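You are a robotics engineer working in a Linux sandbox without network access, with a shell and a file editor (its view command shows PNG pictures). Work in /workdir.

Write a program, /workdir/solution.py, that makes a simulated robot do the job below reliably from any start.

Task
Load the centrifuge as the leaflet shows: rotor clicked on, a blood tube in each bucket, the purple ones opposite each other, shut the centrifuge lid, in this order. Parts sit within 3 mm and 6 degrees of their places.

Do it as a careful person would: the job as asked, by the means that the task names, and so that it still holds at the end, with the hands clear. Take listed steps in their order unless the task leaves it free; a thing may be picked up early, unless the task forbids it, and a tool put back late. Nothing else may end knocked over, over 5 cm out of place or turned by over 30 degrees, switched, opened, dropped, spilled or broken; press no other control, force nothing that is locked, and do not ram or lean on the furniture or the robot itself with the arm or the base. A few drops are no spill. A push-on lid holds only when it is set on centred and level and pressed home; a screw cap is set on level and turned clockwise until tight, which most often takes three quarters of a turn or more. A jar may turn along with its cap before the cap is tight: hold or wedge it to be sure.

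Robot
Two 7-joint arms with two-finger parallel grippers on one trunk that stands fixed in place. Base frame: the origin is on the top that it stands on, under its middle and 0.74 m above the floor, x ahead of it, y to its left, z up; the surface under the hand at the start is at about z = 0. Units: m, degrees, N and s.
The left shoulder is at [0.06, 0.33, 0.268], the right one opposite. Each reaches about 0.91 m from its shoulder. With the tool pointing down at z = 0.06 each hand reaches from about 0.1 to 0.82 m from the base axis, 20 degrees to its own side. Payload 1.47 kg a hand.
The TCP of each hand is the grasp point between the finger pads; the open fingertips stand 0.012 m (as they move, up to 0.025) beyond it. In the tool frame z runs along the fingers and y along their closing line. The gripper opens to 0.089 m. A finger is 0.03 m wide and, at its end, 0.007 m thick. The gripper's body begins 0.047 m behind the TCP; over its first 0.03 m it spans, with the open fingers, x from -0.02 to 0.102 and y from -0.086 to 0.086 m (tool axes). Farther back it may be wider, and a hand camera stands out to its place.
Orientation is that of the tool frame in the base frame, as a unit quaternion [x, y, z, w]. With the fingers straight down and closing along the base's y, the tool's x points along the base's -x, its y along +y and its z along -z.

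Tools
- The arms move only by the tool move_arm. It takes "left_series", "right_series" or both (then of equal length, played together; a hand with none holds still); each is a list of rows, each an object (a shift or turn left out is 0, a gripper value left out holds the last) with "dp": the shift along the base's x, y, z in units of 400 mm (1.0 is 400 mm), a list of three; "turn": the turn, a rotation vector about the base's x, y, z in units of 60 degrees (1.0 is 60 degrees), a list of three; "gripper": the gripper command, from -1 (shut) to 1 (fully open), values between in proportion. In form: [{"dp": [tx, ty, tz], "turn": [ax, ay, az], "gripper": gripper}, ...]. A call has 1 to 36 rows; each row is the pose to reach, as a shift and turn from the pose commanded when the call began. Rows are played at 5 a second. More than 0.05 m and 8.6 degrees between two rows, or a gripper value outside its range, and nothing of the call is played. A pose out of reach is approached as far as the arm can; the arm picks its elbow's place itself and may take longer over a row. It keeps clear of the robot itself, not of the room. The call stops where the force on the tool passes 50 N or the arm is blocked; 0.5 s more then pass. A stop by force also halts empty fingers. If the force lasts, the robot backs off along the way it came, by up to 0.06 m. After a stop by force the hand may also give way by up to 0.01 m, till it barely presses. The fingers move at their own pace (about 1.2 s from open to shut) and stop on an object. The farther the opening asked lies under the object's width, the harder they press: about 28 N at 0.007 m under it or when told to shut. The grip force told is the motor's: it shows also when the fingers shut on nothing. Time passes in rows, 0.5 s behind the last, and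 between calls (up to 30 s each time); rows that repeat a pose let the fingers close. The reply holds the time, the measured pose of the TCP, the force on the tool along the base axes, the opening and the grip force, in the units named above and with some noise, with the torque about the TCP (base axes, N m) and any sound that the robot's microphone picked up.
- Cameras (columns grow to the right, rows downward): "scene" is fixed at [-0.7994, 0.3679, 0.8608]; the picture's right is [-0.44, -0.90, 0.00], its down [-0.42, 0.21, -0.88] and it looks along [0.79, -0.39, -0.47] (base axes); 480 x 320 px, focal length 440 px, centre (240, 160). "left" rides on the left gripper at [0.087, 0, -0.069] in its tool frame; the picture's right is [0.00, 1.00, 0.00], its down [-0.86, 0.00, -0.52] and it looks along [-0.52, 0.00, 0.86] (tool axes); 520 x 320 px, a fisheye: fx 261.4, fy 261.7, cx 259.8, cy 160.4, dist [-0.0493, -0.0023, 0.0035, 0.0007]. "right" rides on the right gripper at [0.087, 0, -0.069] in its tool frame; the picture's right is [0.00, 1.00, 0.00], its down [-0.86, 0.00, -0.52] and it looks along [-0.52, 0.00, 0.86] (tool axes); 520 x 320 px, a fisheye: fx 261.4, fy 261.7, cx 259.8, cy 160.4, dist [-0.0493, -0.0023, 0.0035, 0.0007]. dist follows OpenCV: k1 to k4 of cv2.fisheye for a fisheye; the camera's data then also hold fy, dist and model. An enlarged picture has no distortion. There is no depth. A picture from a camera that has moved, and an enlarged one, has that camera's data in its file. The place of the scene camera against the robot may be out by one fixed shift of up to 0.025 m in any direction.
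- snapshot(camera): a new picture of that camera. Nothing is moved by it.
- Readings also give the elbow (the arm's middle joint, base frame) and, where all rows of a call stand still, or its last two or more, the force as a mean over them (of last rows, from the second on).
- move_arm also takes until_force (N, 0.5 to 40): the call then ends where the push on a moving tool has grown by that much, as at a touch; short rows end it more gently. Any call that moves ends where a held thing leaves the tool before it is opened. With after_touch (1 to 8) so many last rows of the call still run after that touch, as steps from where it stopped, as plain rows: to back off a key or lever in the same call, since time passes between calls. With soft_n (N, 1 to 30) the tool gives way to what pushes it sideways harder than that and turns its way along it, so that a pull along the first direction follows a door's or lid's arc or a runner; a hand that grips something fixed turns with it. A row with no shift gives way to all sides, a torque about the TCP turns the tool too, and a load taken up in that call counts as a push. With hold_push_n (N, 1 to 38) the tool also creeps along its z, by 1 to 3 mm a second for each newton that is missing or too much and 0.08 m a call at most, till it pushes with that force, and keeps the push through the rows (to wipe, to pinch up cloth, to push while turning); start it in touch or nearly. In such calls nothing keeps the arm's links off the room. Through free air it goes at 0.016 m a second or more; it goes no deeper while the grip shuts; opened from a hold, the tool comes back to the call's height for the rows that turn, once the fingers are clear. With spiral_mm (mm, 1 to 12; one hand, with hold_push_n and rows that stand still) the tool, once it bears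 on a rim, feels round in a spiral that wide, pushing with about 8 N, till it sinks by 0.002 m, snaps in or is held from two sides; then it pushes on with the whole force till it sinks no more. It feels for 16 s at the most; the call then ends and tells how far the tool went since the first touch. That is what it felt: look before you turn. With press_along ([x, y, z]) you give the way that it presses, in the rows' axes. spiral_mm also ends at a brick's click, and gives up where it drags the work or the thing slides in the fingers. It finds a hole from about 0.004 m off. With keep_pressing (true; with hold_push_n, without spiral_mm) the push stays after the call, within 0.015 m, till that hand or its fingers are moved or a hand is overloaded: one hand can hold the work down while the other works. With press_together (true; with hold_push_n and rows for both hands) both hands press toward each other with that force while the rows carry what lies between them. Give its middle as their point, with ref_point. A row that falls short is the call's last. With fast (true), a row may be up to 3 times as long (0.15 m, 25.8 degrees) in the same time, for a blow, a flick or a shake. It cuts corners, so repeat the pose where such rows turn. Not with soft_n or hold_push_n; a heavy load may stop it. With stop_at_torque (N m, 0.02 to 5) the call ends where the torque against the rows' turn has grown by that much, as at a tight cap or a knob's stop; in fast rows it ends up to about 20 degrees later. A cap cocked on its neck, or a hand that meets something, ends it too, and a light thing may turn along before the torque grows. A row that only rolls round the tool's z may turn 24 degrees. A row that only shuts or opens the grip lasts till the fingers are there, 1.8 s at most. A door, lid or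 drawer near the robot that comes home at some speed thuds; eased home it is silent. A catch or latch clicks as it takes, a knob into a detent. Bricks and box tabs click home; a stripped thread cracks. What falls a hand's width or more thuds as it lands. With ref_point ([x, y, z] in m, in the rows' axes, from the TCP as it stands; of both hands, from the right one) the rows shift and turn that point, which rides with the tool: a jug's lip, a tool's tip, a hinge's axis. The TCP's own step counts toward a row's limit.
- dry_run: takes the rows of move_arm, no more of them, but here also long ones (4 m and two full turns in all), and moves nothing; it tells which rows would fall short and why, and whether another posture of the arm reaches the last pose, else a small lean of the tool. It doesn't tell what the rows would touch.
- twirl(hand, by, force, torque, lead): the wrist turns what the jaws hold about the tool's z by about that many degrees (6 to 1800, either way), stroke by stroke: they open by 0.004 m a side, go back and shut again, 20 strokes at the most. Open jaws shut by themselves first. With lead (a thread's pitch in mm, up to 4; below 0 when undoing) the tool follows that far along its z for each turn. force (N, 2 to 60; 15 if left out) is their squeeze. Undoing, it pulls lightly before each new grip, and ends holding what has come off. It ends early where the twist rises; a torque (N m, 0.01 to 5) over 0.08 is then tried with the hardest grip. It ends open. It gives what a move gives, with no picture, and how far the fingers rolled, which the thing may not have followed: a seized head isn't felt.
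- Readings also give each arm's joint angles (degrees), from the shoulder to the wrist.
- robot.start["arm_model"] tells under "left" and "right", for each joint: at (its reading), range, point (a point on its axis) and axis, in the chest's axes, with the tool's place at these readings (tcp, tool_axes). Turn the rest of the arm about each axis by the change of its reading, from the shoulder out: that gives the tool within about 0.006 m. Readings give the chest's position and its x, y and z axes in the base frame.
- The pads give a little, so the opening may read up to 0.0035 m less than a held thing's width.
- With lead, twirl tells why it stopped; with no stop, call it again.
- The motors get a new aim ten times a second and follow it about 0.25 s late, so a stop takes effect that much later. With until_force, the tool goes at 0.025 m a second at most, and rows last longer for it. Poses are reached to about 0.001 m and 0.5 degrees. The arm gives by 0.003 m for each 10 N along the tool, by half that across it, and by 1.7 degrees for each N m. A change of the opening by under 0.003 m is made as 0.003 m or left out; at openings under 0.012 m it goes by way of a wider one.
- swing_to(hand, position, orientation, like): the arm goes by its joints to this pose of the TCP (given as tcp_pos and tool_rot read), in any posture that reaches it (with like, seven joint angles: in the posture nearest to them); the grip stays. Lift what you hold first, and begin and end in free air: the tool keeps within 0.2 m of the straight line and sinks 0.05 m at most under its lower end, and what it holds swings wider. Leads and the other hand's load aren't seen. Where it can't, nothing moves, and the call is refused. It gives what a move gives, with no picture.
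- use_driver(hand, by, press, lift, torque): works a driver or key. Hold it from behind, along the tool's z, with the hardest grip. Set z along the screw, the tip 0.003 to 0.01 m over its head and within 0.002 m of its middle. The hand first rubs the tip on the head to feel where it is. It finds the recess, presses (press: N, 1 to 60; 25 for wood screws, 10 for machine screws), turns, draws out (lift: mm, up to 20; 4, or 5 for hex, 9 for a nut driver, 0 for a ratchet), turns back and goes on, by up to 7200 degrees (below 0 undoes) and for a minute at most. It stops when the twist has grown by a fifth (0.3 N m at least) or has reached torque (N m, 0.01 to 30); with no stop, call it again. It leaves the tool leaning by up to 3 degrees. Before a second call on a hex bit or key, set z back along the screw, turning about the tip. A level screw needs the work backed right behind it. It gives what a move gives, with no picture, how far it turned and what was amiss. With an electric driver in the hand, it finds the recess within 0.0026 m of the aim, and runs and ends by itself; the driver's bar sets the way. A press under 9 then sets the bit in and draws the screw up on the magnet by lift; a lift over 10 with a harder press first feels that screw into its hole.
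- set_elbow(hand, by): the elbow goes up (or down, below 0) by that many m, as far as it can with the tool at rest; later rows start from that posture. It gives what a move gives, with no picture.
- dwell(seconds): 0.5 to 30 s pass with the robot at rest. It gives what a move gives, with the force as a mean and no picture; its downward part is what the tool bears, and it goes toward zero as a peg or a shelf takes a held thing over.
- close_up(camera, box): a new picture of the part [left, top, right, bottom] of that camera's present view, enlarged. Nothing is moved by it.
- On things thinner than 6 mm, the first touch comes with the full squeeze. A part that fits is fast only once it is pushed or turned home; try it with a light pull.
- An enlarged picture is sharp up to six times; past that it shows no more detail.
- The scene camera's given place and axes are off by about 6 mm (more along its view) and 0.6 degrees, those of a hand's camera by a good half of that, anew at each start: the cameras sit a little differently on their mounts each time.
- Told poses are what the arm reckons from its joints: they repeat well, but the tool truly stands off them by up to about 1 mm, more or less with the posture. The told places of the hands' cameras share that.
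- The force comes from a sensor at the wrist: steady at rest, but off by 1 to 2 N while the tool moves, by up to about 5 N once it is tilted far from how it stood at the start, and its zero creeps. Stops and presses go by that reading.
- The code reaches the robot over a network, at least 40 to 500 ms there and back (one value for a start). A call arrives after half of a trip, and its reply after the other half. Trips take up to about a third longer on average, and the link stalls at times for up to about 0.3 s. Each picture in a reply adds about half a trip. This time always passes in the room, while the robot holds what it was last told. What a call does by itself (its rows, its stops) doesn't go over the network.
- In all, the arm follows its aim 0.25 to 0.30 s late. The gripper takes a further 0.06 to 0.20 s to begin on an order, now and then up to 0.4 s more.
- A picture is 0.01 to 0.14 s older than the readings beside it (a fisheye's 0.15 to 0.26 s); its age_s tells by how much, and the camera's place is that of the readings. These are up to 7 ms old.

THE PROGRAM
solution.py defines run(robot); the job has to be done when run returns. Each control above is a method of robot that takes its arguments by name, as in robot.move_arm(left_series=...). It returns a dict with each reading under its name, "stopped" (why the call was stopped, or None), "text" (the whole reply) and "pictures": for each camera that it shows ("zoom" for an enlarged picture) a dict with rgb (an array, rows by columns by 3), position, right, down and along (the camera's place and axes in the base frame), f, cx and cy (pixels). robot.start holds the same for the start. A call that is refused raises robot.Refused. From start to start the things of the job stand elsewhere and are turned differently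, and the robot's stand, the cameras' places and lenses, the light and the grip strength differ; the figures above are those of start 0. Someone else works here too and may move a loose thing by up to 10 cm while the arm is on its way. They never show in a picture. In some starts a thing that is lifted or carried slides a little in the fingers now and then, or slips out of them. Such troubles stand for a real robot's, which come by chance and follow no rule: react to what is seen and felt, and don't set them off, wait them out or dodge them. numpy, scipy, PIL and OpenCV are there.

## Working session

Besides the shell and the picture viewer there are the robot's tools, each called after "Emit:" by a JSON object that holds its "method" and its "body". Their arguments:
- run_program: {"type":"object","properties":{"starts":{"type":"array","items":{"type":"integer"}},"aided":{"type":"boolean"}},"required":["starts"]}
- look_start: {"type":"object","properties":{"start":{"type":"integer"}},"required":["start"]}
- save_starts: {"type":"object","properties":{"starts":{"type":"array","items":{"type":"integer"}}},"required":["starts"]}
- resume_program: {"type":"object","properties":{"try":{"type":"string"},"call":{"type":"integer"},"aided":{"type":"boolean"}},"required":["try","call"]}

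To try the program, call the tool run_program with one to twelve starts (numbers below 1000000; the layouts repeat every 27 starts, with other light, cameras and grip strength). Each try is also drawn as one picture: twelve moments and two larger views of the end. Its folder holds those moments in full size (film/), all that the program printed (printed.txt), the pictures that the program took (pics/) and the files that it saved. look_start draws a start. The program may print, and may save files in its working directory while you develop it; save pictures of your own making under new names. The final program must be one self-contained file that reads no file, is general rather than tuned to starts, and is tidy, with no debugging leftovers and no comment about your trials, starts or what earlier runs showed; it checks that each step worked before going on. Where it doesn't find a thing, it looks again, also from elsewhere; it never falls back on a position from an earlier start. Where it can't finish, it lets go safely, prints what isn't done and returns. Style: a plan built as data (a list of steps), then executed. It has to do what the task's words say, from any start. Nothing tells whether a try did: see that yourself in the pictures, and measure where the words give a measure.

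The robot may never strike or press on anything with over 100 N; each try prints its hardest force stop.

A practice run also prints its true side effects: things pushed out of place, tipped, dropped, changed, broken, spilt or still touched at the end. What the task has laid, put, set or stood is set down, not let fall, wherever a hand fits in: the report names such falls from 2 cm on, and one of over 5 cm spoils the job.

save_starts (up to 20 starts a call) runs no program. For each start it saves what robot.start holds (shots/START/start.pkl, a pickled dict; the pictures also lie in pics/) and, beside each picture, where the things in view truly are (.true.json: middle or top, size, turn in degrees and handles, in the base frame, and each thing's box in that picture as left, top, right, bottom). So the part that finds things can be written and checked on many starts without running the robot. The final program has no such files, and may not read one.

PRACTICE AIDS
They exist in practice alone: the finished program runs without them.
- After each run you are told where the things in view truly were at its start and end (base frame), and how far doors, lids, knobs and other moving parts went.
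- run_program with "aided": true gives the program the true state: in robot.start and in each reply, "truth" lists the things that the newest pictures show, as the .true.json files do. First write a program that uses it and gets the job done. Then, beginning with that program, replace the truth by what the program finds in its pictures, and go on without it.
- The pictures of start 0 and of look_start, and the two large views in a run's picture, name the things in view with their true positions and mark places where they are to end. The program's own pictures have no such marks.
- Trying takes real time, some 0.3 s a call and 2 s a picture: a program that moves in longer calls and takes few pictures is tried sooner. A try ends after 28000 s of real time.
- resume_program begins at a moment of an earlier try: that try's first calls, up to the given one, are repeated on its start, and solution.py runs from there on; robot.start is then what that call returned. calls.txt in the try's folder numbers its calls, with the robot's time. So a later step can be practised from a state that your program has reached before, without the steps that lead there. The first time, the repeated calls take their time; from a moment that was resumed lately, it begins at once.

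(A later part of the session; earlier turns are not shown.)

```bash
cd /workdir/dev; wc -l src/*.py; cat build.sh; cat src/1_base.py
```

```text
  157 src/1_base.py
  280 src/2_arm.py
  392 src/3_see.py
  110 src/4_hand.py
  115 src/5_bench.py
  190 src/6_ways.py
  557 src/7_job.py
 1801 total
#!/bin/bash
cd /workdir; cat dev/src/*.py > solution.py; [ "$1" = final ] || cat dev/devlog.py $2 >> solution.py; python3 -m py_compile solution.py && wc -l solution.py; rm -rf __pycache__
"""Load the centrifuge: rotor, six buckets, six blood tubes (purple opposite purple), lid.

Lengths are in metres. The hand cameras find everything; a small model of the arms and of
the bench picks the postures and the ways between them. The plan is at the end of the file.
"""
import heapq
from dataclasses import dataclass, replace
from functools import cached_property
from itertools import product

import cv2
import numpy as np
from scipy import ndimage
from scipy.optimize import least_squares
from scipy.spatial.distance import cdist
from scipy.spatial.transform import Rotation, Slerp

X, Y, UP = np.eye(3)

# ---------------------------------------------------------------- sizes of the parts
# The centrifuge's frame lies on the bench under the spindle: x along the hinge, y toward it.
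RIM_Z, RIM_RADIUS, BOWL_FLOOR_Z = 0.120, 0.105, 0.036
HOUSING_SIDE, HOUSING_FRONT, HOUSING_BACK = 0.119, -0.143, 0.125
CONE = ((0.080, 0.020), (0.036, 0.030))          # height and radius of its top and foot
HINGE = np.array([0.0, 0.118, 0.128])
LID_OPEN, LID_RADIUS = 100.0, 0.113
TAB_REACH, TAB_WIDTH, TAB_TOP_Z = 0.243, 0.055, 0.136
RING_PITCH, RING_OUTER, RING_INNER, RING_DEPTH = 0.048, 0.0155, 0.011, 0.036
ROTOR_RADIUS = RING_PITCH + RING_OUTER
MOUTH_RADIUS = 0.009                             # of a bucket
LOW_THINGS_Z = 0.036                             # the hands keep above an empty rack
WALL_BEHIND, WALL_BESIDE = 0.43, 0.81            # the arms stay on this side of the walls


@dataclass(frozen=True)
class Kind:
    """A sort of part. Depths count down from the middle of its top."""
    name: str
    tint: str            # the picture channel in which it stands out
    outline: tuple       # (depth, radius) pairs of each convex piece that has this tint
    length: float
    width: float         # where it is gripped
    grip_depth: float    # how far down the fingertips may reach
    rest_z: float        # height of its top where it waits
    seat_z: float        # height of its top in the centrifuge
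    plunge: float        # how far it sinks from where its foot meets its seat


def tube_kind(colour):
    cap = (((0.0, 0.0072), (0.001, 0.008), (0.019, 0.008)),)
    return Kind(f"{colour} tube", colour, cap, 0.083, 0.016, 0.017, 0.089, 0.149, 0.052)


ROTOR = Kind("rotor", "blue", (((0.0, 0.0125), (0.0015, 0.014), (0.025, 0.014)),),
             0.056, 0.028, 0.022, 0.056, 0.136, 0.020)
BUCKET = Kind("bucket", "dark", (((0.0, 0.0135), (0.018, 0.0135)),
                                 ((0.018, 0.0105), (0.060, 0.0105), (0.064, 0.008))),
              0.064, 0.027, 0.016, 0.064, 0.118, 0.046)
TUBES = RED, PURPLE = tube_kind("red"), tube_kind("purple")
STOCK = {ROTOR: 1, BUCKET: 6, RED: 4, PURPLE: 2}


@dataclass(eq=False)
class Part:
    """A part's pose: the middle of its top, and axes whose z runs from its foot to its top."""
    kind: Kind
    top: np.ndarray
    axes: np.ndarray
    score: float = 0.0       # how clearly it was seen
    doubt: float = 0.0       # how far off its place may be

    def at(self, depth):
        return self.top - depth * self.axes[:, 2]

    def carried(self, shift, turn):
        return replace(self, top=shift + turn @ self.top, axes=turn @ self.axes)

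    def same_as(self, other):
        return self.kind is other.kind and apart(self.top, other.top) < 0.024

    @property
    def upright(self):
        return self.axes[2, 2] > 0.9


class Trouble(Exception):
    """A move or a step did not work out."""


# ---------------------------------------------------------------- geometry
def unit(v):
    return v / (np.linalg.norm(v, axis=-1, keepdims=True) + 1e-12)


def about(axis, degrees):
    return Rotation.from_rotvec(np.radians(degrees) * np.asarray(axis)).as_matrix()


def heading(v):
    return float(np.degrees(np.arctan2(v[1], v[0])))


def compass(degrees):
    a = np.radians(degrees)
    return np.stack([np.cos(a), np.sin(a), np.zeros_like(a)], -1)


def wrap(angle, period=360.0):
    return (angle + period / 2) % period - period / 2


def level(point, z):
    return point * np.array([1, 1, 0]) + np.multiply.outer(z, UP)


def apart(a, b):
    return float(np.hypot(a[0] - b[0], a[1] - b[1]))


def tool_down(yaw, lean=0.0):
    """Fingers down, camera on the side given by yaw; a positive lean lifts the camera."""
    return about(UP, yaw) @ np.diag([1.0, -1.0, -1.0]) @ about(Y, lean)


def fingertip(gap):
    """How far the fingertips stand beyond the TCP at this opening."""
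    return float(np.interp(gap, [0.0, 0.03, 0.055, 0.089], [0.025, 0.0235, 0.0205, 0.012]))


def prism(centre, half, corner=0.0, axes=np.eye(3), hole=-1.0):
    """An obstacle: a box with round upright corners, perhaps with a round hole through it."""
    return np.r_[centre, half, corner, hole, np.asarray(axes).ravel()]


def rod(a, b, radius):
    a, b = np.asarray(a, float), np.asarray(b, float)
    axes = Rotation.align_vectors([unit(b - a)], [UP])[0].as_matrix()
    return prism((a + b) / 2, (radius, radius, np.linalg.norm(b - a) / 2), radius, axes)


def distance_to(prisms, points):
    """Signed distance from each point to the nearest of the prisms."""
    prisms = np.asarray(prisms, np.float32)
    axes = prisms[:, 8:].reshape(-1, 3, 3)
    flat = points.reshape(-1, 3).astype(np.float32)
    x, y, z = (flat @ axes[:, :, i].T - (prisms[:, :3] * axes[:, :, i]).sum(1) for i in range(3))
    corner = prisms[:, 6]
    dx, dy = np.abs(x) - prisms[:, 3] + corner, np.abs(y) - prisms[:, 4] + corner

    def join(a, b):
        outside = np.sqrt(np.maximum(a, 0) ** 2 + np.maximum(b, 0) ** 2)
        return outside + np.minimum(np.maximum(a, b), 0)

    side = np.maximum(join(dx, dy) - corner, prisms[:, 7] - np.sqrt(x * x + y * y))
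    return join(side, np.abs(z) - prisms[:, 5]).min(1).reshape(points.shape[:-1])
```

```bash
cd /workdir/dev; cat src/2_arm.py
```

```text
# ---------------------------------------------------------------- model of the robot
CAMERA_PLACE = np.array([0.087, 0.0, -0.0695])
CAMERA_AXES = np.array([[0.0, -0.8559, -0.5171], [1.0, 0.0, 0.0], [0.0, -0.5171, 0.8559]])
JOINT_WEIGHTS = np.array([1, 1.3, 0.7, 1, 0.5, 0.6, 0.35])
MAST = [rod((0, 0, 0), (0, 0, 0.09), 0.045), prism((-0.01, 0, 0.095), (0.085, 0.03, 0.012)),
        rod((-0.066, 0, 0.085), (-0.066, 0, 0.13), 0.036),
        rod((-0.005, 0, 0.1), (-0.19, 0, 0.75), 0.022), prism((-0.17, 0, 0.85), (0.07, 0.07, 0.11))]


def joint_distances(some, others):
    return cdist(some * JOINT_WEIGHTS, others * JOINT_WEIGHTS)


def link_balls(side):
    """Balls (link, x, y, z, radius) that cover the stretched arm, measured from its shoulder."""
    limbs = [(0, (0, 0, -0.22), (0, 0, -0.22), 0.072, 1), (0, (0, 0, -0.165), (0, 0, -0.11), 0.05, 3),
             (1, (0, 0, -0.08), (0, 0, 0), 0.052, 4),
             (2, (0, -0.088, -0.005), (0, -0.088, 0.125), 0.05, 4),
             (2, (0, -0.04, 0.125), (0, 0, 0.15), 0.05, 2),
             (3, (0, 0, 0.2), (0.0525, 0, 0.293), 0.048, 3),
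             (3, (0.0525, -0.035, 0.293), (0.0525, 0.04, 0.293), 0.046, 2),
             (4, (0.0525, 0.082, 0.293), (-0.025, 0.082, 0.395), 0.048, 4),
             (4, (-0.025, 0.03, 0.4), (-0.025, 0, 0.47), 0.047, 3),
             (5, (-0.025, 0.031, 0.515), (-0.025, 0.062, 0.555), 0.038, 2),
             (5, (-0.025, 0.062, 0.595), (-0.025, 0.062, 0.6355), 0.04, 2),
             (6, (-0.025, 0, 0.6355), (-0.101, 0, 0.6355), 0.046, 3),
             (6, (-0.101, 0, 0.675), (-0.101, 0, 0.715), 0.042, 2)]
    balls = np.array([(link, *p, r) for link, a, b, r, n in limbs for p in np.linspace(a, b, n)])
    return balls * [1, 1, 1 if side == "left" else -1, 1, 1]


def hand_balls(gap, load):
    """Balls (x, y, z, radius, precision) that cover the hand and its load, in the tool's frame.

    What is placed precisely may pass closer: on a straight move its clearance counts that much more.
    """
    tip = fingertip(gap)
    joint, knuckle = np.array([gap / 2 + 0.008, tip - 0.043]), np.array([0.047, -0.031]) + gap * np.array([0.36, -0.37])
    balls = [(0.058, 0, -0.105, 0.018, 2), (-0.037, 0, -0.1, 0.027, 2)]
    for s in (-1, 1):
        balls += [(0.093, s * 0.007, -0.08, 0.019, 2.5)]
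        balls += [(x, s * (gap / 2 + 0.003), tip - 0.005, 0.005, 4) for x in (-0.011, 0, 0.011)]
        balls += [(x, s * (gap / 2 + 0.005), tip - 0.02, 0.008, 4) for x in (-0.008, 0.008)]
        balls += [(0, s * y, z, r, 3) for (y, z), r in zip(np.linspace(joint, knuckle, 3), (0.013, 0.011, 0.01))]
        balls += [(0, s * 0.012, -0.066, 0.024, 2), (0, s * 0.034, -0.064, 0.024, 2),
                  (0, s * 0.022, -0.103, 0.033, 2), (0, s * 0.01, -0.138, 0.04, 1.5),
                  (0, s * 0.046, -0.16, 0.014, 1.5)]
    if load is not None:
        radius = load.kind.width / 2
        depths = np.linspace(radius, load.kind.length - radius, 3)
        balls += [(*load.at(d), radius + 0.002, 4) for d in depths]
        if load.kind is ROTOR:
            rings = ring_centres(load) - 0.006 * load.axes[:, 2]
            balls += [(*c, RING_OUTER + 0.002, 4) for c in rings]
    return np.array(balls)


def ring_centres(rotor):
    return rotor.at(RING_DEPTH) + RING_PITCH * compass(60.0 * np.arange(6)) @ rotor.axes.T


class Linkage:
    """Forward and inverse kinematics of one arm, for many postures at once (radians)."""

    def __init__(self, start, side):
        model = start["arm_model"][side]
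        chest, chest_axes = np.array(start["chest position"]), np.array(start["chest axes"])
        points = np.array(model["point"] + [model["tcp"]]) @ chest_axes + chest
        axes = np.vstack([unit(np.array(model["axis"])), model["tool_axes"]]) @ chest_axes
        for i, angle in enumerate(model["at"]):
            back = about(axes[i], -angle)
            points[i + 1:] = (points[i + 1:] - points[i]) @ back.T + points[i]
            axes[i + 1:] = axes[i + 1:] @ back.T
        self.points, self.axes = points, axes[:7]
        self.tool_axes = Rotation.from_matrix(axes[7:].T).as_matrix()
        self.shoulder = points[0]
        self.limits = np.radians(np.array(model["range"]) + np.outer([6, 4, 6, 3, 6, 6, 8], [1, -1]))
        self.balls = link_balls(side)

    def frames(self, q):
        """Turn and shift of the foot and of each link against the stretched arm."""
        turns, shifts = [np.tile(np.eye(3), (len(q), 1, 1))], [np.zeros((len(q), 3))]
        for i in range(7):
            pivot = turns[-1] @ self.points[i] + shifts[-1]
            turns.append(turns[-1] @ Rotation.from_rotvec(q[:, i, None] * self.axes[i]).as_matrix())
            shifts.append(pivot - turns[-1] @ self.points[i])
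        return np.stack(turns, 1), np.stack(shifts, 1)

    def tool(self, q):
        turns, shifts = self.frames(q)
        return turns[:, 7] @ self.points[7] + shifts[:, 7], turns[:, 7] @ self.tool_axes

    def upright(self, bearing, radius, z):
        """Elbow-up postures with the fingers straight down, or the nearest to them."""
        upper, fore = np.hypot(0.0525, 0.293), np.hypot(0.0775, 0.3425)
        out, high = radius - 0.076, z + 0.247 - self.shoulder[2]
        bend = np.arccos(np.clip((out ** 2 + high ** 2 - upper ** 2 - fore ** 2)
                                 / (2 * upper * fore), -0.92, 0.97))
        pitch = np.arctan2(out, high) - np.arctan2(fore * np.sin(bend), upper + fore * np.cos(bend))
        q = np.zeros((len(bend), 7))
        q[:, 0] = bearing * self.axes[0, 2]
        q[:, 1] = pitch - np.arctan2(0.0525, 0.293)
        q[:, 3] = bend + np.arctan2(0.0525, 0.293) + np.arctan2(0.0775, 0.3425)
        q[:, 5] = np.pi - q[:, 1] - q[:, 3]
        return q

    def solve(self, places, turns, swivel=0.0, seed=None):
        """Postures for these tool poses with the third joint at swivel, and which ones hold."""
        if seed is None:
            wrist = places - 0.247 * turns[:, :, 2] - self.shoulder
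            q = self.upright(np.arctan2(wrist[:, 1], wrist[:, 0]), np.hypot(wrist[:, 0], wrist[:, 1]),
                             wrist[:, 2] + self.shoulder[2] - 0.247)
            rest = self.tool(q)[1].transpose(0, 2, 1) @ turns
            roll = np.arctan2(rest[:, 1, 0] - rest[:, 0, 1], rest[:, 0, 0] + rest[:, 1, 1])
            q[:, 6], q[:, 2] = roll * self.axes[6, 2], swivel
            backhand = np.abs(q[:, 2]) > np.pi / 2
            q[backhand, :2] = q[backhand, :2] * [1, -1] + [np.pi, 0]
        else:
            q = np.array(np.broadcast_to(seed, (len(places), 7)))
        free, busy = [0, 1, 3, 4, 5, 6], np.arange(len(q))
        for _ in range(30):
            turn, shift = self.frames(q[busy])
            tcp = turn[:, 7] @ self.points[7] + shift[:, 7]
            twist = turns[busy] @ (turn[:, 7] @ self.tool_axes).transpose(0, 2, 1)
            miss = np.c_[places[busy] - tcp, 0.3 * Rotation.from_matrix(twist).as_rotvec()]
            axes = np.einsum("nijk,ik->nij", turn[:, :7], self.axes)
            pivots = np.einsum("nijk,ik->nij", turn[:, :7], self.points[:7]) + shift[:, :7]
            slope = np.concatenate([np.cross(axes, tcp[:, None] - pivots), 0.3 * axes], 2)[:, free]
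            normal = slope @ slope.transpose(0, 2, 1) + 1e-4 * np.eye(6)
            step = np.linalg.solve(normal, slope @ miss[..., None])[..., 0]
            q[np.ix_(busy, free)] += step / np.maximum(1, np.abs(step).max(1, keepdims=True) / 0.4)
            busy = busy[np.abs(miss).max(1) > 3e-4]
            if not len(busy):
                break
        if seed is None:
            q[:, [0, 6]] = wrap(q[:, [0, 6]], 2 * np.pi)
        holds = self.within_limits(q) & (q[:, 3] > np.radians(38))
        holds[busy] = False
        return q, holds

    def within_limits(self, q):
        return ((q > self.limits[:, 0]) & (q < self.limits[:, 1])).all(1)

    def body(self, q, gap, load=None):
        """Centres (posture, ball, xyz), radii, precisions and link numbers of the covering balls."""
        hand = hand_balls(gap, load)
        links = np.r_[self.balls[:, 0], np.full(len(hand), 7)].astype(int)
        stretched = np.vstack([self.balls[:, 1:4] + self.shoulder,
                               hand[:, :3] @ self.tool_axes.T + self.points[7]])
        turns, shifts = self.frames(q)
        centres = np.einsum("nbij,bj->nbi", turns[:, links], stretched) + shifts[:, links]
        precisions = np.r_[np.ones(len(self.balls)), hand[:, 4]]
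        return centres, np.r_[self.balls[:, 4], hand[:, 3]], precisions, links


@dataclass
class Space:
    """The free room for one arm, given obstacles, the other arm's balls and the hand's state."""
    linkage: Linkage
    prisms: np.ndarray
    other: np.ndarray
    gap: float
    load: Part = None
    precise: bool = False

    def room(self, centres, radii, precisions):
        """How far each ball is from the obstacles and from the other arm."""
        room = (distance_to(self.prisms, centres) - radii) * (precisions if self.precise else 1)
        to_other = (cdist(centres.reshape(-1, 3), self.other[:, :3]) - self.other[:, 3]).min(1)
        return np.minimum(room, to_other.reshape(room.shape) - radii - 0.004)

    def hand_room(self, places, turns):
        """The room that the hand alone has at each of these tool poses."""
        balls = hand_balls(self.gap, self.load)
        return self.room(places[:, None] + balls[:, :3] @ turns.transpose(0, 2, 1), *balls[:, 3:].T).min(1)

    def clearances(self, q):
        """For each posture: the room that the links have, and the room that the hand has."""
        centres, radii, precisions, links = self.linkage.body(np.atleast_2d(q), self.gap, self.load)
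        room = self.room(centres, radii, precisions)
        arm = room[:, (links >= 2) & (links < 7)].min(1)
        for far, near in ((links >= 5, links <= 2), (links == 7, (links >= 3) & (links <= 5))):
            a, b = centres[:, far], centres[:, near]
            squares = (a * a).sum(2)[:, :, None] + (b * b).sum(2)[:, None] - 2 * a @ b.transpose(0, 2, 1)
            gaps = np.sqrt(np.maximum(squares, 0)) - radii[far, None] - radii[near]
            arm = np.minimum(arm, gaps.min((1, 2)) - 0.008)
        return np.c_[arm, room[:, links == 7].min(1)]

    def clearance(self, q):
        return self.clearances(q).min(1)

    def passable(self, a, b, margin, barred):
        """Whether the joints can go straight from a to b. The margin may be less toward tight ends."""
        count = int(np.abs((b - a) * [0.7, 0.7, 0.3, 0.5, 0.2, 0.3, 0.12]).sum() / 0.015) + 3
        q = np.linspace(a, b, count)
        to_barred = joint_distances(q, barred)
        if (to_barred < np.minimum(0.1, to_barred[0])).any():
            return False
        growth, ends = np.outer(np.arange(count), [0.0003, 0.002]), self.clearances(q[[0, -1]]) - 0.004
        need = np.minimum(np.minimum(ends[0] + growth, ends[1] + growth[::-1]), margin)
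        return all((self.clearances(q[some]) >= need[some]).all() for some in (slice(1, None, 6), slice(None)))

    def stations(self, start, goal):
        """Postures to go by: back from both ends, and with the fingers down at several heights."""
        linkage, ends = self.linkage, np.array([start, goal])
        places, turns = linkage.tool(ends)
        found = []
        for rise, way_out in product((0.05, 0.12, 0.22), (UP, -turns[:, :, 2])):
            q, holds = linkage.solve(places + rise * way_out, turns, seed=ends)
            found += [np.r_[p[:6], roll] for p in q[holds] for roll in ends[:, 6]]
        bearings = np.linspace(start[0], goal[0], 3) * linkage.axes[0, 2]
        radii = [0.17, 0.26, 0.38, *np.hypot(*(places - linkage.shoulder)[:, :2].T)]
        grid = np.array(list(product(bearings, radii, (0.24, 0.33, 0.43, 0.54), ends[:, 6])))
        q = linkage.upright(*grid.T[:3])
        q[:, 6] = grid[:, 3]
        q = np.vstack([np.reshape(found, (-1, 7)), q])
        return q[linkage.within_limits(q)]

    def by_stations(self, start, goal, margin, barred):
        """The postures of the shortest free way over the stations, or None."""
        stations = self.stations(start, goal)
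        nodes = np.vstack([start, goal, stations[self.clearance(stations) > margin + 0.004]])
        cost = joint_distances(nodes, nodes) + 0.3
        queue = sorted((cost[0, j] + (j != 1) * cost[j, 1], cost[0, j], 0, j) for j in range(1, len(nodes)))
        ways, checks = {0: []}, 0
        while queue and checks < 400 and 1 not in ways:
            _, so_far, i, j = heapq.heappop(queue)
            checks += j not in ways
            if j not in ways and self.passable(nodes[i], nodes[j], margin, barred):
                ways[j] = ways[i] + [nodes[j]]
                for k in set(range(len(nodes))) - set(ways):
                    total = so_far + cost[j, k]
                    heapq.heappush(queue, (total + 1.5 * (k != 1) * cost[k, 1], total, j, k))
        return ways.get(1)

    def by_wandering(self, start, goal, margin, barred):
        """The postures of a crooked way, found by growing a tree of short steps from each end, or None."""
        linkage, chance = self.linkage, np.random.default_rng(0)
        trees, parents = [start[None], goal[None]], [[0], [0]]
        at_ends = self.clearances(np.array([start, goal])) - 0.003

        def branch(side, node):
            return (branch(side, parents[side][node]) if node else []) + [trees[side][node]]

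        for side in np.arange(400) % 2:
            nodes, others = trees[side], trees[1 - side]
            targets = np.vstack([chance.choice(nodes, 30), chance.choice(others, 10)])
            targets += chance.normal(0, 0.4, targets.shape) / JOINT_WEIGHTS
            roots = joint_distances(targets, nodes).argmin(1)
            steps = 0.15 * unit((targets - nodes[roots]) * JOINT_WEIGHTS) / JOINT_WEIGHTS
            tips = nodes[roots] + steps
            free = linkage.within_limits(tips) & (linkage.tool(tips)[1][:, 2, 2] < -0.4)
            free &= (joint_distances(tips, barred) > 0.1).all(1)
            for q in (tips, tips - steps / 3, tips - steps / 1.5):
                need = np.minimum(at_ends[side] + joint_distances(q, nodes[:1]) * [0.015, 0.06], margin + 0.004)
                free &= (self.clearances(q) > need).all(1)
            trees[side] = np.vstack([nodes, tips[free]])
            parents[side] += list(roots[free])
            if free.any():
                gaps = joint_distances(tips[free], others)
                new, old = np.unravel_index(gaps.argmin(), gaps.shape)
                if self.passable(tips[free][new], others[old], margin, barred):
                    way = branch(side, len(nodes) + new) + branch(1 - side, old)[::-1]
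                    return self.straightened(way[::-1] if side else way, margin, barred)
        return None

    def straightened(self, way, margin, barred):
        """The postures of a way after its first, without those that can be passed by."""
        if len(way) == 1:
            return []
        reach = next((k for k in range(len(way) - 1, 1, -1) if self.passable(way[0], way[k], margin, barred)), 1)
        return [way[reach]] + self.straightened(way[reach:], margin, barred)

    def route(self, start, goal, barred):
        """A free way to goal that keeps off the barred postures, as roomy as can be found, or None."""
        tries = ((self.by_stations, 0.035), (self.by_stations, 0.025),
                 (self.by_wandering, 0.025), (self.by_wandering, 0.012))
        return next(filter(None, (find(start, goal, margin, barred) for find, margin in tries)), None)
```

```bash
cd /workdir/dev; cat src/3_see.py
```

```text
# ---------------------------------------------------------------- pictures
class View:
    """A picture of a hand's camera, with that camera's corrections for mount and colour."""

    def __init__(self, picture, fix=np.zeros(6), white=np.ones(3)):
        self.picture, self.white, self.channels = picture, white, {}
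        told_axes = np.column_stack([picture[k] for k in ("right", "down", "along")])
        self.place = picture["position"] + told_axes @ fix[:3]
        self.axes = told_axes @ Rotation.from_rotvec(fix[3:]).as_matrix()
        self.tool_turn = Rotation.from_matrix(told_axes @ CAMERA_AXES.T).as_matrix()
        self.tool_place = picture["position"] - self.tool_turn @ CAMERA_PLACE
        self.focal = np.array([picture["f"], picture.get("fy", picture["f"])])
        self.centre = np.array([picture["cx"], picture["cy"]])
        self.bend = picture["dist"] if picture.get("model") == "fisheye" else None
        self.size = np.array(picture["rgb"].shape[1::-1])

    def stretch(self, angle):
        return 1 + sum(k * angle ** (2 * i + 2) for i, k in enumerate(self.bend))

    def project(self, points):
        local = (points - self.place) @ self.axes
        if self.bend is None:
            return self.centre + self.focal * local[..., :2] / np.maximum(local[..., 2:], 1e-4)
        off = np.linalg.norm(local[..., :2], axis=-1, keepdims=True) + 1e-12
        angle = np.minimum(np.arctan2(off, local[..., 2:]), 1.6)
        return self.centre + self.focal * local[..., :2] / off * angle * self.stretch(angle)

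    def on_level(self, pixels, z):
        """Where the pixels' rays meet the height z; far away for rays that do not sink."""
        flat = (pixels - self.centre) / self.focal
        if self.bend is not None:
            angle = bent = np.linalg.norm(flat, axis=-1, keepdims=True) + 1e-12
            for _ in range(6):
                angle = bent / self.stretch(angle)
            flat = flat / bent * np.tan(np.minimum(angle, 1.5))
        rays = np.concatenate([flat, np.ones_like(flat[..., :1])], -1) @ self.axes.T
        return self.place + rays * (z - self.place[2]) / np.minimum(rays[..., 2:], -1e-3)

    def shows(self, pixels):
        inside = ((pixels > 2) & (pixels < self.size - 2)).all(-1)
        if self.bend is not None:
            inside &= np.linalg.norm((pixels - self.centre) / self.focal, axis=-1) < 0.95
        return inside

    def pixel_size(self, point):
        """The length that one pixel covers at this point."""
        local = (point - self.place) @ self.axes
        return (local[2] if self.bend is None else np.linalg.norm(local)) / self.focal[0]

    @cached_property
    def colours(self):
        return cv2.GaussianBlur(self.picture["rgb"].astype(np.float32), (0, 0), 0.7) / self.white

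    def channel(self, tint):
        """An image that is high where the picture has this tint."""
        if tint not in self.channels:
            r, g, b = np.moveaxis(self.colours, -1, 0)
            make = {"light": lambda: np.log(r + g + b + 30), "dark": lambda: -np.log(r + g + b + 30),
                    "red": lambda: np.clip((r - g - np.maximum(0.6 * (g - b), b - g)) / (0.4 * r + 8), 0, 1),
                    "purple": lambda: np.clip((np.minimum(r, b) - g) / (0.2 * np.minimum(r, b) + 5), 0, 1),
                    "blue": lambda: np.clip((b - np.maximum(1.25 * r, g)) / (0.35 * b + 8), 0, 1)}
            self.channels[tint] = make[tint]().astype(np.float32)
        return self.channels[tint]

    def sample(self, tint, pixels):
        where = [pixels[..., 1] - 0.5, pixels[..., 0] - 0.5]
        return ndimage.map_coordinates(self.channel(tint), where, order=1, mode="nearest")

    def value(self, tint, points):
        return self.sample(tint, self.project(points))

    def find_edges(self, tint, points, normals, reach, either_way=False):
        """Where the tint falls off most along each normal: pixels, and which ones are real edges."""
        pixels = self.project(points)
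        steps = np.arange(-reach - 1, reach + 1.01, 0.5)
        values = self.sample(tint, pixels[:, None] + steps[:, None] * normals[:, None])
        if tint in ("dark", "light"):
            sign = 1 if tint == "light" else -1
            linear = np.exp(sign * values)
            values = sign * linear / linear.mean(1, keepdims=True)
        fall = values[:, :-4] - values[:, 4:]
        fall = np.abs(fall) if either_way else fall
        best, rows = fall.argmax(1), np.arange(len(pixels))
        inner = np.clip(best, 1, fall.shape[1] - 2)
        before, peak, after = (fall[rows, inner + k] for k in (-1, 0, 1))
        between = np.clip(0.5 * (before - after) / np.minimum(before - 2 * peak + after, -1e-6), -1, 1)
        found = pixels + (steps[inner + 2] + 0.5 * between)[:, None] * normals
        return found, (best == inner) & (peak > 0.05) & self.shows(pixels)


def circle_marks(view, centre, radius, axes=np.eye(3), count=48):
    """Points on a circle, and its outward normals in the picture."""
    out = compass(np.arange(count) * 360.0 / count) @ axes.T
    points = centre + radius * out
    pixels = view.project(points)
    along = np.roll(pixels, -1, 0) - np.roll(pixels, 1, 0)
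    normals = unit(along[:, ::-1] * [1, -1])
    outward = ((view.project(points + 1e-4 * out) - pixels) * normals).sum(1)
    return points, normals * np.sign(outward)[:, None]


def outline_marks(view, part):
    """Points on the outline of a part as this view sees it, and the outward normals there."""
    ring = compass(np.arange(0, 360, 7.5)) @ part.axes.T
    pieces = []
    for piece in part.kind.outline:
        points = np.vstack([part.at(depth) + radius * ring for depth, radius in piece])
        pixels = view.project(points)
        order = cv2.convexHull(pixels.astype(np.float32), returnPoints=False)[:, 0]
        points, pixels = points[order], pixels[order]
        sides = np.roll(pixels, -1, 0) - pixels
        normals = unit(sides[:, ::-1] * [1, -1])
        normals *= np.sign(((pixels - pixels.mean(0)) * normals).sum(1))[:, None]
        pieces.append((points, pixels, normals, np.linalg.norm(sides, axis=1)))
    spacing = max(1.5, 0.001 / view.pixel_size(part.top))
    marks, outward = [], []
    for piece in pieces:
        points, _, normals, lengths = piece
        ends = np.cumsum(lengths)
        run = np.arange(0, ends[-1], spacing)
        side = np.searchsorted(ends, run, "right")
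        share = ((ends[side] - run) / lengths[side])[:, None]
        spots = share * points[side] + (1 - share) * np.roll(points, -1, 0)[side]
        free = np.ones(len(spots), bool)
        for _, corners, walls, _ in (other for other in pieces if other is not piece):
            beyond = view.project(spots) @ walls.T - (corners * walls).sum(1)
            free &= beyond.max(1) > spacing
        marks.append(spots[free])
        outward.append(normals[side][free])
    return np.vstack(marks), np.vstack(outward)


def ring_marks(view, rotor):
    """The far half of each ring's outer edge, and the near half of the edge of its hole."""
    marks, outward = [], []
    for centre in ring_centres(rotor):
        for radius, sink, far in ((RING_OUTER, 0.0, True), (RING_INNER, 0.002, False)):
            middle = centre - sink * rotor.axes[:, 2]
            points, normals = circle_marks(view, middle, radius, rotor.axes, 24)
            facing = unit(points - middle) @ unit(middle - view.place)
            keep = facing > -0.08 if far else facing < 0.08
            marks.append(points[keep])
            outward.append(normals[keep])
    return np.vstack(marks), np.vstack(outward)


def mouth_marks(view, bucket):
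    return circle_marks(view, bucket.top, MOUTH_RADIUS, bucket.axes)


def behind_fingers(view, gap, points):
    """Which points the fingers hide or border on in this view."""
    hidden = np.zeros(len(points), bool)
    for side in (-1, 1):
        corners = np.array([(x, side * (gap / 2 + y), z) for x in (-0.016, 0.016)
                            for y in (-0.0012, 0.012) for z in (-0.035, fingertip(gap) + 0.001)])
        hull = cv2.convexHull(view.project(view.tool_place + corners @ view.tool_turn.T).astype(np.float32))
        hidden |= [cv2.pointPolygonTest(hull, tuple(map(float, p)), False) > 0 for p in view.project(points)]
    return hidden


def fit_part(view, part, freedoms, gap, edges=(), reaches=(0.004, 0.002, 0.0012, 0.0008)):
    """Move a part until its edges lie on the picture's. Gives the part and the share that fits.

    Each freedom is (shift, turn, spread): a way the part may move, about its top, and how far.
    The edges are pairs of a function that marks them and a tint; all outer ones if none are given.
    """
    edges = edges or [(outline_marks, part.kind.tint)] + [(ring_marks, "light")] * (part.kind is ROTOR)
    shifts = np.array([f[0] * f[2] for f in freedoms])
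    turns = np.array([f[1] * f[2] for f in freedoms])
    scale = view.pixel_size(part.top)

    def moved(amounts):
        turn = Rotation.from_rotvec(np.radians(amounts @ turns)).as_matrix()
        return replace(part, top=part.top + amounts @ shifts, axes=turn @ part.axes)

    amounts, share = np.zeros(len(freedoms)), 0.0
    for reach in reaches:
        now, batches, wanted = moved(amounts), [], 0
        for marks, tint in edges:
            points, normals = marks(view, now)
            pixels, real = view.find_edges(tint, points, normals, max(2.0, reach / scale), tint == "light")
            seen = ~behind_fingers(view, gap, points)
            wanted += seen.sum()
            batches.append([a[real & seen] for a in ((points - now.top) @ now.axes, normals, pixels)])
        local, normals, pixels = (np.vstack(b) for b in zip(*batches))
        if len(local) < 12:
            return part, 0.0
        noise = max(0.0002, 0.3 * scale, reach / 6)

        def misses(trial):
            there = moved(trial)
            off = ((view.project(there.top + local @ there.axes.T) - pixels) * normals).sum(1)
            return np.r_[off * scale / noise, 2 * trial]

        result = least_squares(misses, amounts, loss="cauchy", max_nfev=15)
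        amounts = result.x
        share = (np.abs(result.fun[:len(local)]) * noise < max(0.0005, scale)).sum() / wanted
    return moved(amounts), float(share)


def fit_from_around(view, part, freedoms, gap, offsets):
    """The best of the outline's fits that begin with the part shifted by each of the offsets."""
    edges = [(outline_marks, part.kind.tint)]
    return max((fit_part(view, replace(part, top=part.top + offset), freedoms, gap, edges) for offset in offsets),
               key=lambda fit: fit[1])


def turn_rotor(view, rotor):
    """The rotor turned about its axis to where its rings show best."""
    def sharpness(trial):
        points, normals = ring_marks(view, trial)
        pixels, step = view.project(points), normals * max(1.5, 0.001 / view.pixel_size(rotor.top))
        jump = np.abs(view.sample("light", pixels + step) - view.sample("light", pixels - step))
        return np.minimum(jump, 0.3)[view.shows(pixels)].sum()

    return max((replace(rotor, axes=rotor.axes @ about(UP, a)) for a in np.arange(-30, 30, 1.5)),
               key=sharpness)


def standing_scores(view, kind, tops):
    """How much a part of this kind standing with its top at each place stands out."""
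    radius, depth = kind.width / 2, kind.outline[-1][-1][0]
    away = unit((tops - view.place) * [1, 1, 0])
    across = np.cross(UP, away)
    inner = [tops - share * depth * UP for share in (0.0, 0.25, 0.5, 0.8)]
    inner += [tops + 0.6 * radius * d for d in (away, across, -across)]
    clear = radius + np.maximum(0.004, 2.5 * np.linalg.norm(tops - view.place, axis=1) / view.focal[0])[:, None]
    outer = [tops + clear * (np.cos(a) * away + np.sin(a) * across) for a in np.radians([-90, -45, 0, 45, 90])]
    low = tops - 0.7 * depth * UP
    outer += [low + (clear + 0.002) * across, low - (clear + 0.002) * across]
    if kind in (BUCKET, ROTOR):
        outer.append(tops - depth * UP - (clear + 0.004) * away)
    pixels = view.project(np.stack(inner + outer, 1))
    values = view.sample(kind.tint, pixels)
    inside, outside = np.sort(values[:, :len(inner)], 1), np.sort(values[:, len(inner):], 1)
    contrast = 0.5 * (inside[:, 0] + inside.mean(1) - outside[:, -2] - outside.mean(1))
    contrast = np.where(inside[:, 1] - outside[:, -2] > 0.4 * contrast, contrast, 0)
    return np.where(view.shows(pixels).all(1), contrast, 0)


def spot_standing(view, kind):
    """The parts of this kind that seem to stand on the bench or in the rack, best first."""
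    image = view.channel(kind.tint)
    floor = np.median(image) + 0.25 if kind is BUCKET else 0.2
    pixels = np.argwhere(image > floor)[:, ::-1] + 0.5
    tops = view.on_level(pixels[view.shows(pixels)], kind.rest_z)
    tops = tops[np.linalg.norm(tops - view.place, axis=1) < 0.8]
    tops = tops[np.unique(np.round(tops[:, :2] / 0.0015), axis=0, return_index=True)[1]]
    scores = standing_scores(view, kind, tops)
    found = []
    while len(found) < 20 and len(scores) and scores.max() > 0.3:
        best = scores.argmax()
        doubt = 0.006 + 0.02 * float(np.linalg.norm(tops[best] - view.place))
        found.append(Part(kind, tops[best], np.eye(3), float(scores[best]), doubt))
        scores[np.linalg.norm(tops - tops[best], axis=1) < 1.1 * kind.width] = 0
    return found


def like_a_hole(view, bucket, bench_light):
    """From 0 to 1: how much a seeming bucket is ringed by white, as a hole in a rack is."""
    middle = view.on_level(view.project(bucket.at(0.02)), 0.04)
    ring = view.value("light", middle + 0.021 * compass(np.arange(0, 360, 30.0)))
    return float(np.clip((np.percentile(ring, 25) - bench_light) / 0.25, 0, 1))


def spot_bowl(view):
    """The likeliest place of the bowl in a picture (white around a dark hollow), and its score."""
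    cell, pad = 0.004, 32
    xs, ys = (view.place[i] + np.arange(-0.8, 0.8, cell) for i in (0, 1))
    grid = np.stack([*np.meshgrid(xs, ys, indexing="ij"), np.full((len(xs), len(ys)), RIM_Z)], -1)
    pixels = view.project(grid)
    light = np.where(view.shows(pixels), view.sample("light", pixels), np.nan)

    def shifted(offset):
        i, j = np.round(offset[:2] / cell).astype(int) + pad
        return light[i:i + len(xs) - 2 * pad, j:j + len(ys) - 2 * pad]

    rim = np.mean([np.nan_to_num(np.clip(shifted(0.114 * d) - shifted(0.097 * d), -0.4, 0.4))
                   for d in compass(np.arange(0, 360, 10.0))], 0)
    middles = grid[pad:-pad, pad:-pad]
    white = np.mean([np.nan_to_num(shifted(0.115 * d)) for d in compass(np.arange(0, 360, 45.0))], 0)
    cone = np.clip(white - view.value("light", middles - 0.055 * UP), 0, 1)
    scores = rim / 0.4 * (0.5 + 0.5 * cone)
    best = np.unravel_index(scores.argmax(), scores.shape)
    return level(middles[best], 0.0), float(scores[best])


def housing_marks():
    """Points on the straight edges of the housing's top and their outward directions."""
    run = np.linspace(-0.08, 0.08, 17)
    marks = [((s * HOUSING_SIDE, t - 0.01, RIM_Z), (s, 0, 0)) for s in (-1, 1) for t in run]
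    marks += [((t, HOUSING_FRONT, RIM_Z), (0, -1, 0)) for t in run]
    return np.array([m[0] for m in marks]), np.array([m[1] for m in marks], float)


def spot_heading(views, spindle):
    """The turn of the centrifuge: white at its front and corners, dark at the hinge, a blue tab."""
    points, outward = housing_marks()
    hinge = np.array([(x, HINGE[1], HINGE[2]) for x in (-0.03, 0, 0.03)])
    tab = HINGE + about(X, -LID_OPEN) @ [0, -TAB_REACH, 0]

    def score(degrees):
        turn, total = about(UP, degrees), 0.0
        for view in views:
            inside, outside = (spindle + (points + d * outward) @ turn.T for d in (-0.007, 0.007))
            drop = np.clip(view.value("light", inside) - view.value("light", outside), -0.3, 0.3)
            total += (drop * view.shows(view.project(inside))).mean()
            at_hinge, at_front = (view.value("light", spindle + (hinge * [1, s, 1]) @ turn.T) for s in (1, -1))
            total += 0.3 * np.clip(at_front - at_hinge, -0.6, 0.6).mean()
            total += 0.2 * min(0.5, view.value("blue", (spindle + turn @ tab)[None])[0])
        return total

    return max(np.arange(-180.0, 180.0, 2.0), key=score)


def housing_white(views, spindle):
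    """The colour that a camera gives the white top of the housing, at unit brightness."""
    rim = spindle + RIM_Z * UP + 0.113 * compass(np.arange(0, 360, 5.0))
    colours = []
    for view in views:
        pixels = view.project(rim)
        u, v = pixels[view.shows(pixels)].astype(int).T
        colours.append(view.colours[v, u])
    colours = np.vstack(colours)
    white = np.median(colours[colours.sum(1) >= np.median(colours.sum(1))], 0)
    return white / white.mean()


def spot_lid(view, bench):
    """The lid's angle by where its blue tab shows, or None."""
    side = bench.turn[:, 0]

    def score(angle):
        def blue(reaches, asides):
            points = np.array([bench.tab(angle, r) + a * side for r in reaches for a in asides])
            return (view.value("blue", points) * view.shows(view.project(points))).mean()
        return blue((0.234, 0.243, 0.252), (-0.02, 0, 0.02)) - 0.5 * blue((0.22, 0.266), (-0.015, 0.015))

    best = max(np.arange(-3.0, LID_OPEN + 5, 0.5), key=score)
    return float(best) if score(best) > 0.15 else None


def fit_centrifuge(pictures, spindle, degrees):
    """Fit a camera's mount and the centrifuge's place to pictures of the empty bowl.

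    Gives the mount's correction, the spindle, the centrifuge's turn and the share that fits.
    """
    sides, outward = housing_marks()
    spreads = np.r_[np.full(3, 0.004), np.full(3, np.radians(0.5)), 0.05, 0.05, 20.0]
    origin = np.r_[np.zeros(6), spindle[:2], degrees]
    painted = [View(p) for p in pictures]
    amounts, share = np.zeros(9), 0.0

    def state(trial):
        values = origin + trial * spreads
        return [View(p, values[:6]) for p in pictures], np.r_[values[6:8], 0.0], about(UP, values[8])

    for reach in (0.014, 0.008, 0.004, 0.002, 0.0012, 0.0012):
        views, centre, turn = state(amounts)
        batches, wanted = [], 0
        for view, source in zip(views, painted):
            view.channels = source.channels
            groups = [circle_marks(view, centre + RIM_Z * UP, RIM_RADIUS, count=96)]
            for (z, radius), sign in zip(CONE, (1, -1)):
                points, normals = circle_marks(view, centre + z * UP, radius, count=64)
                keep = sign * unit((points - centre) * [1, 1, 0]) @ unit((centre - view.place) * [1, 1, 0]) > 0.45
                groups.append((points[keep], normals[keep]))
            points = centre + sides @ turn.T
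            normals = unit(view.project(points + 1e-3 * outward @ turn.T) - view.project(points))
            keep = ((points - view.place) * (outward @ turn.T)).sum(1) > 0.01
            groups.append((points[keep], -normals[keep]))
            points, normals = (np.vstack(g) for g in zip(*groups))
            scale = view.pixel_size(centre + RIM_Z * UP)
            pixels, real = view.find_edges("dark", points, normals, max(2.0, reach / scale))
            wanted += view.shows(view.project(points)).sum()
            batches.append((((points - centre) @ turn)[real], normals[real], pixels[real], scale))
        noise = max(0.00025, reach / 6)

        def misses(trial):
            views, centre, turn = state(trial)
            offs = [((view.project(centre + local @ turn.T) - pixels) * normals).sum(1) * scale / noise
                    for view, (local, normals, pixels, scale) in zip(views, batches)]
            return np.concatenate(offs + [2 * trial])

        result = least_squares(misses, amounts, loss="cauchy", max_nfev=15)
        amounts = result.x
        share = (np.abs(result.fun[:-9]) * noise < 0.0007).sum() / max(wanted, 1)
    values = origin + amounts * spreads
    return values[:6], np.r_[values[6:8], 0.0], float(values[8]), float(share)
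```

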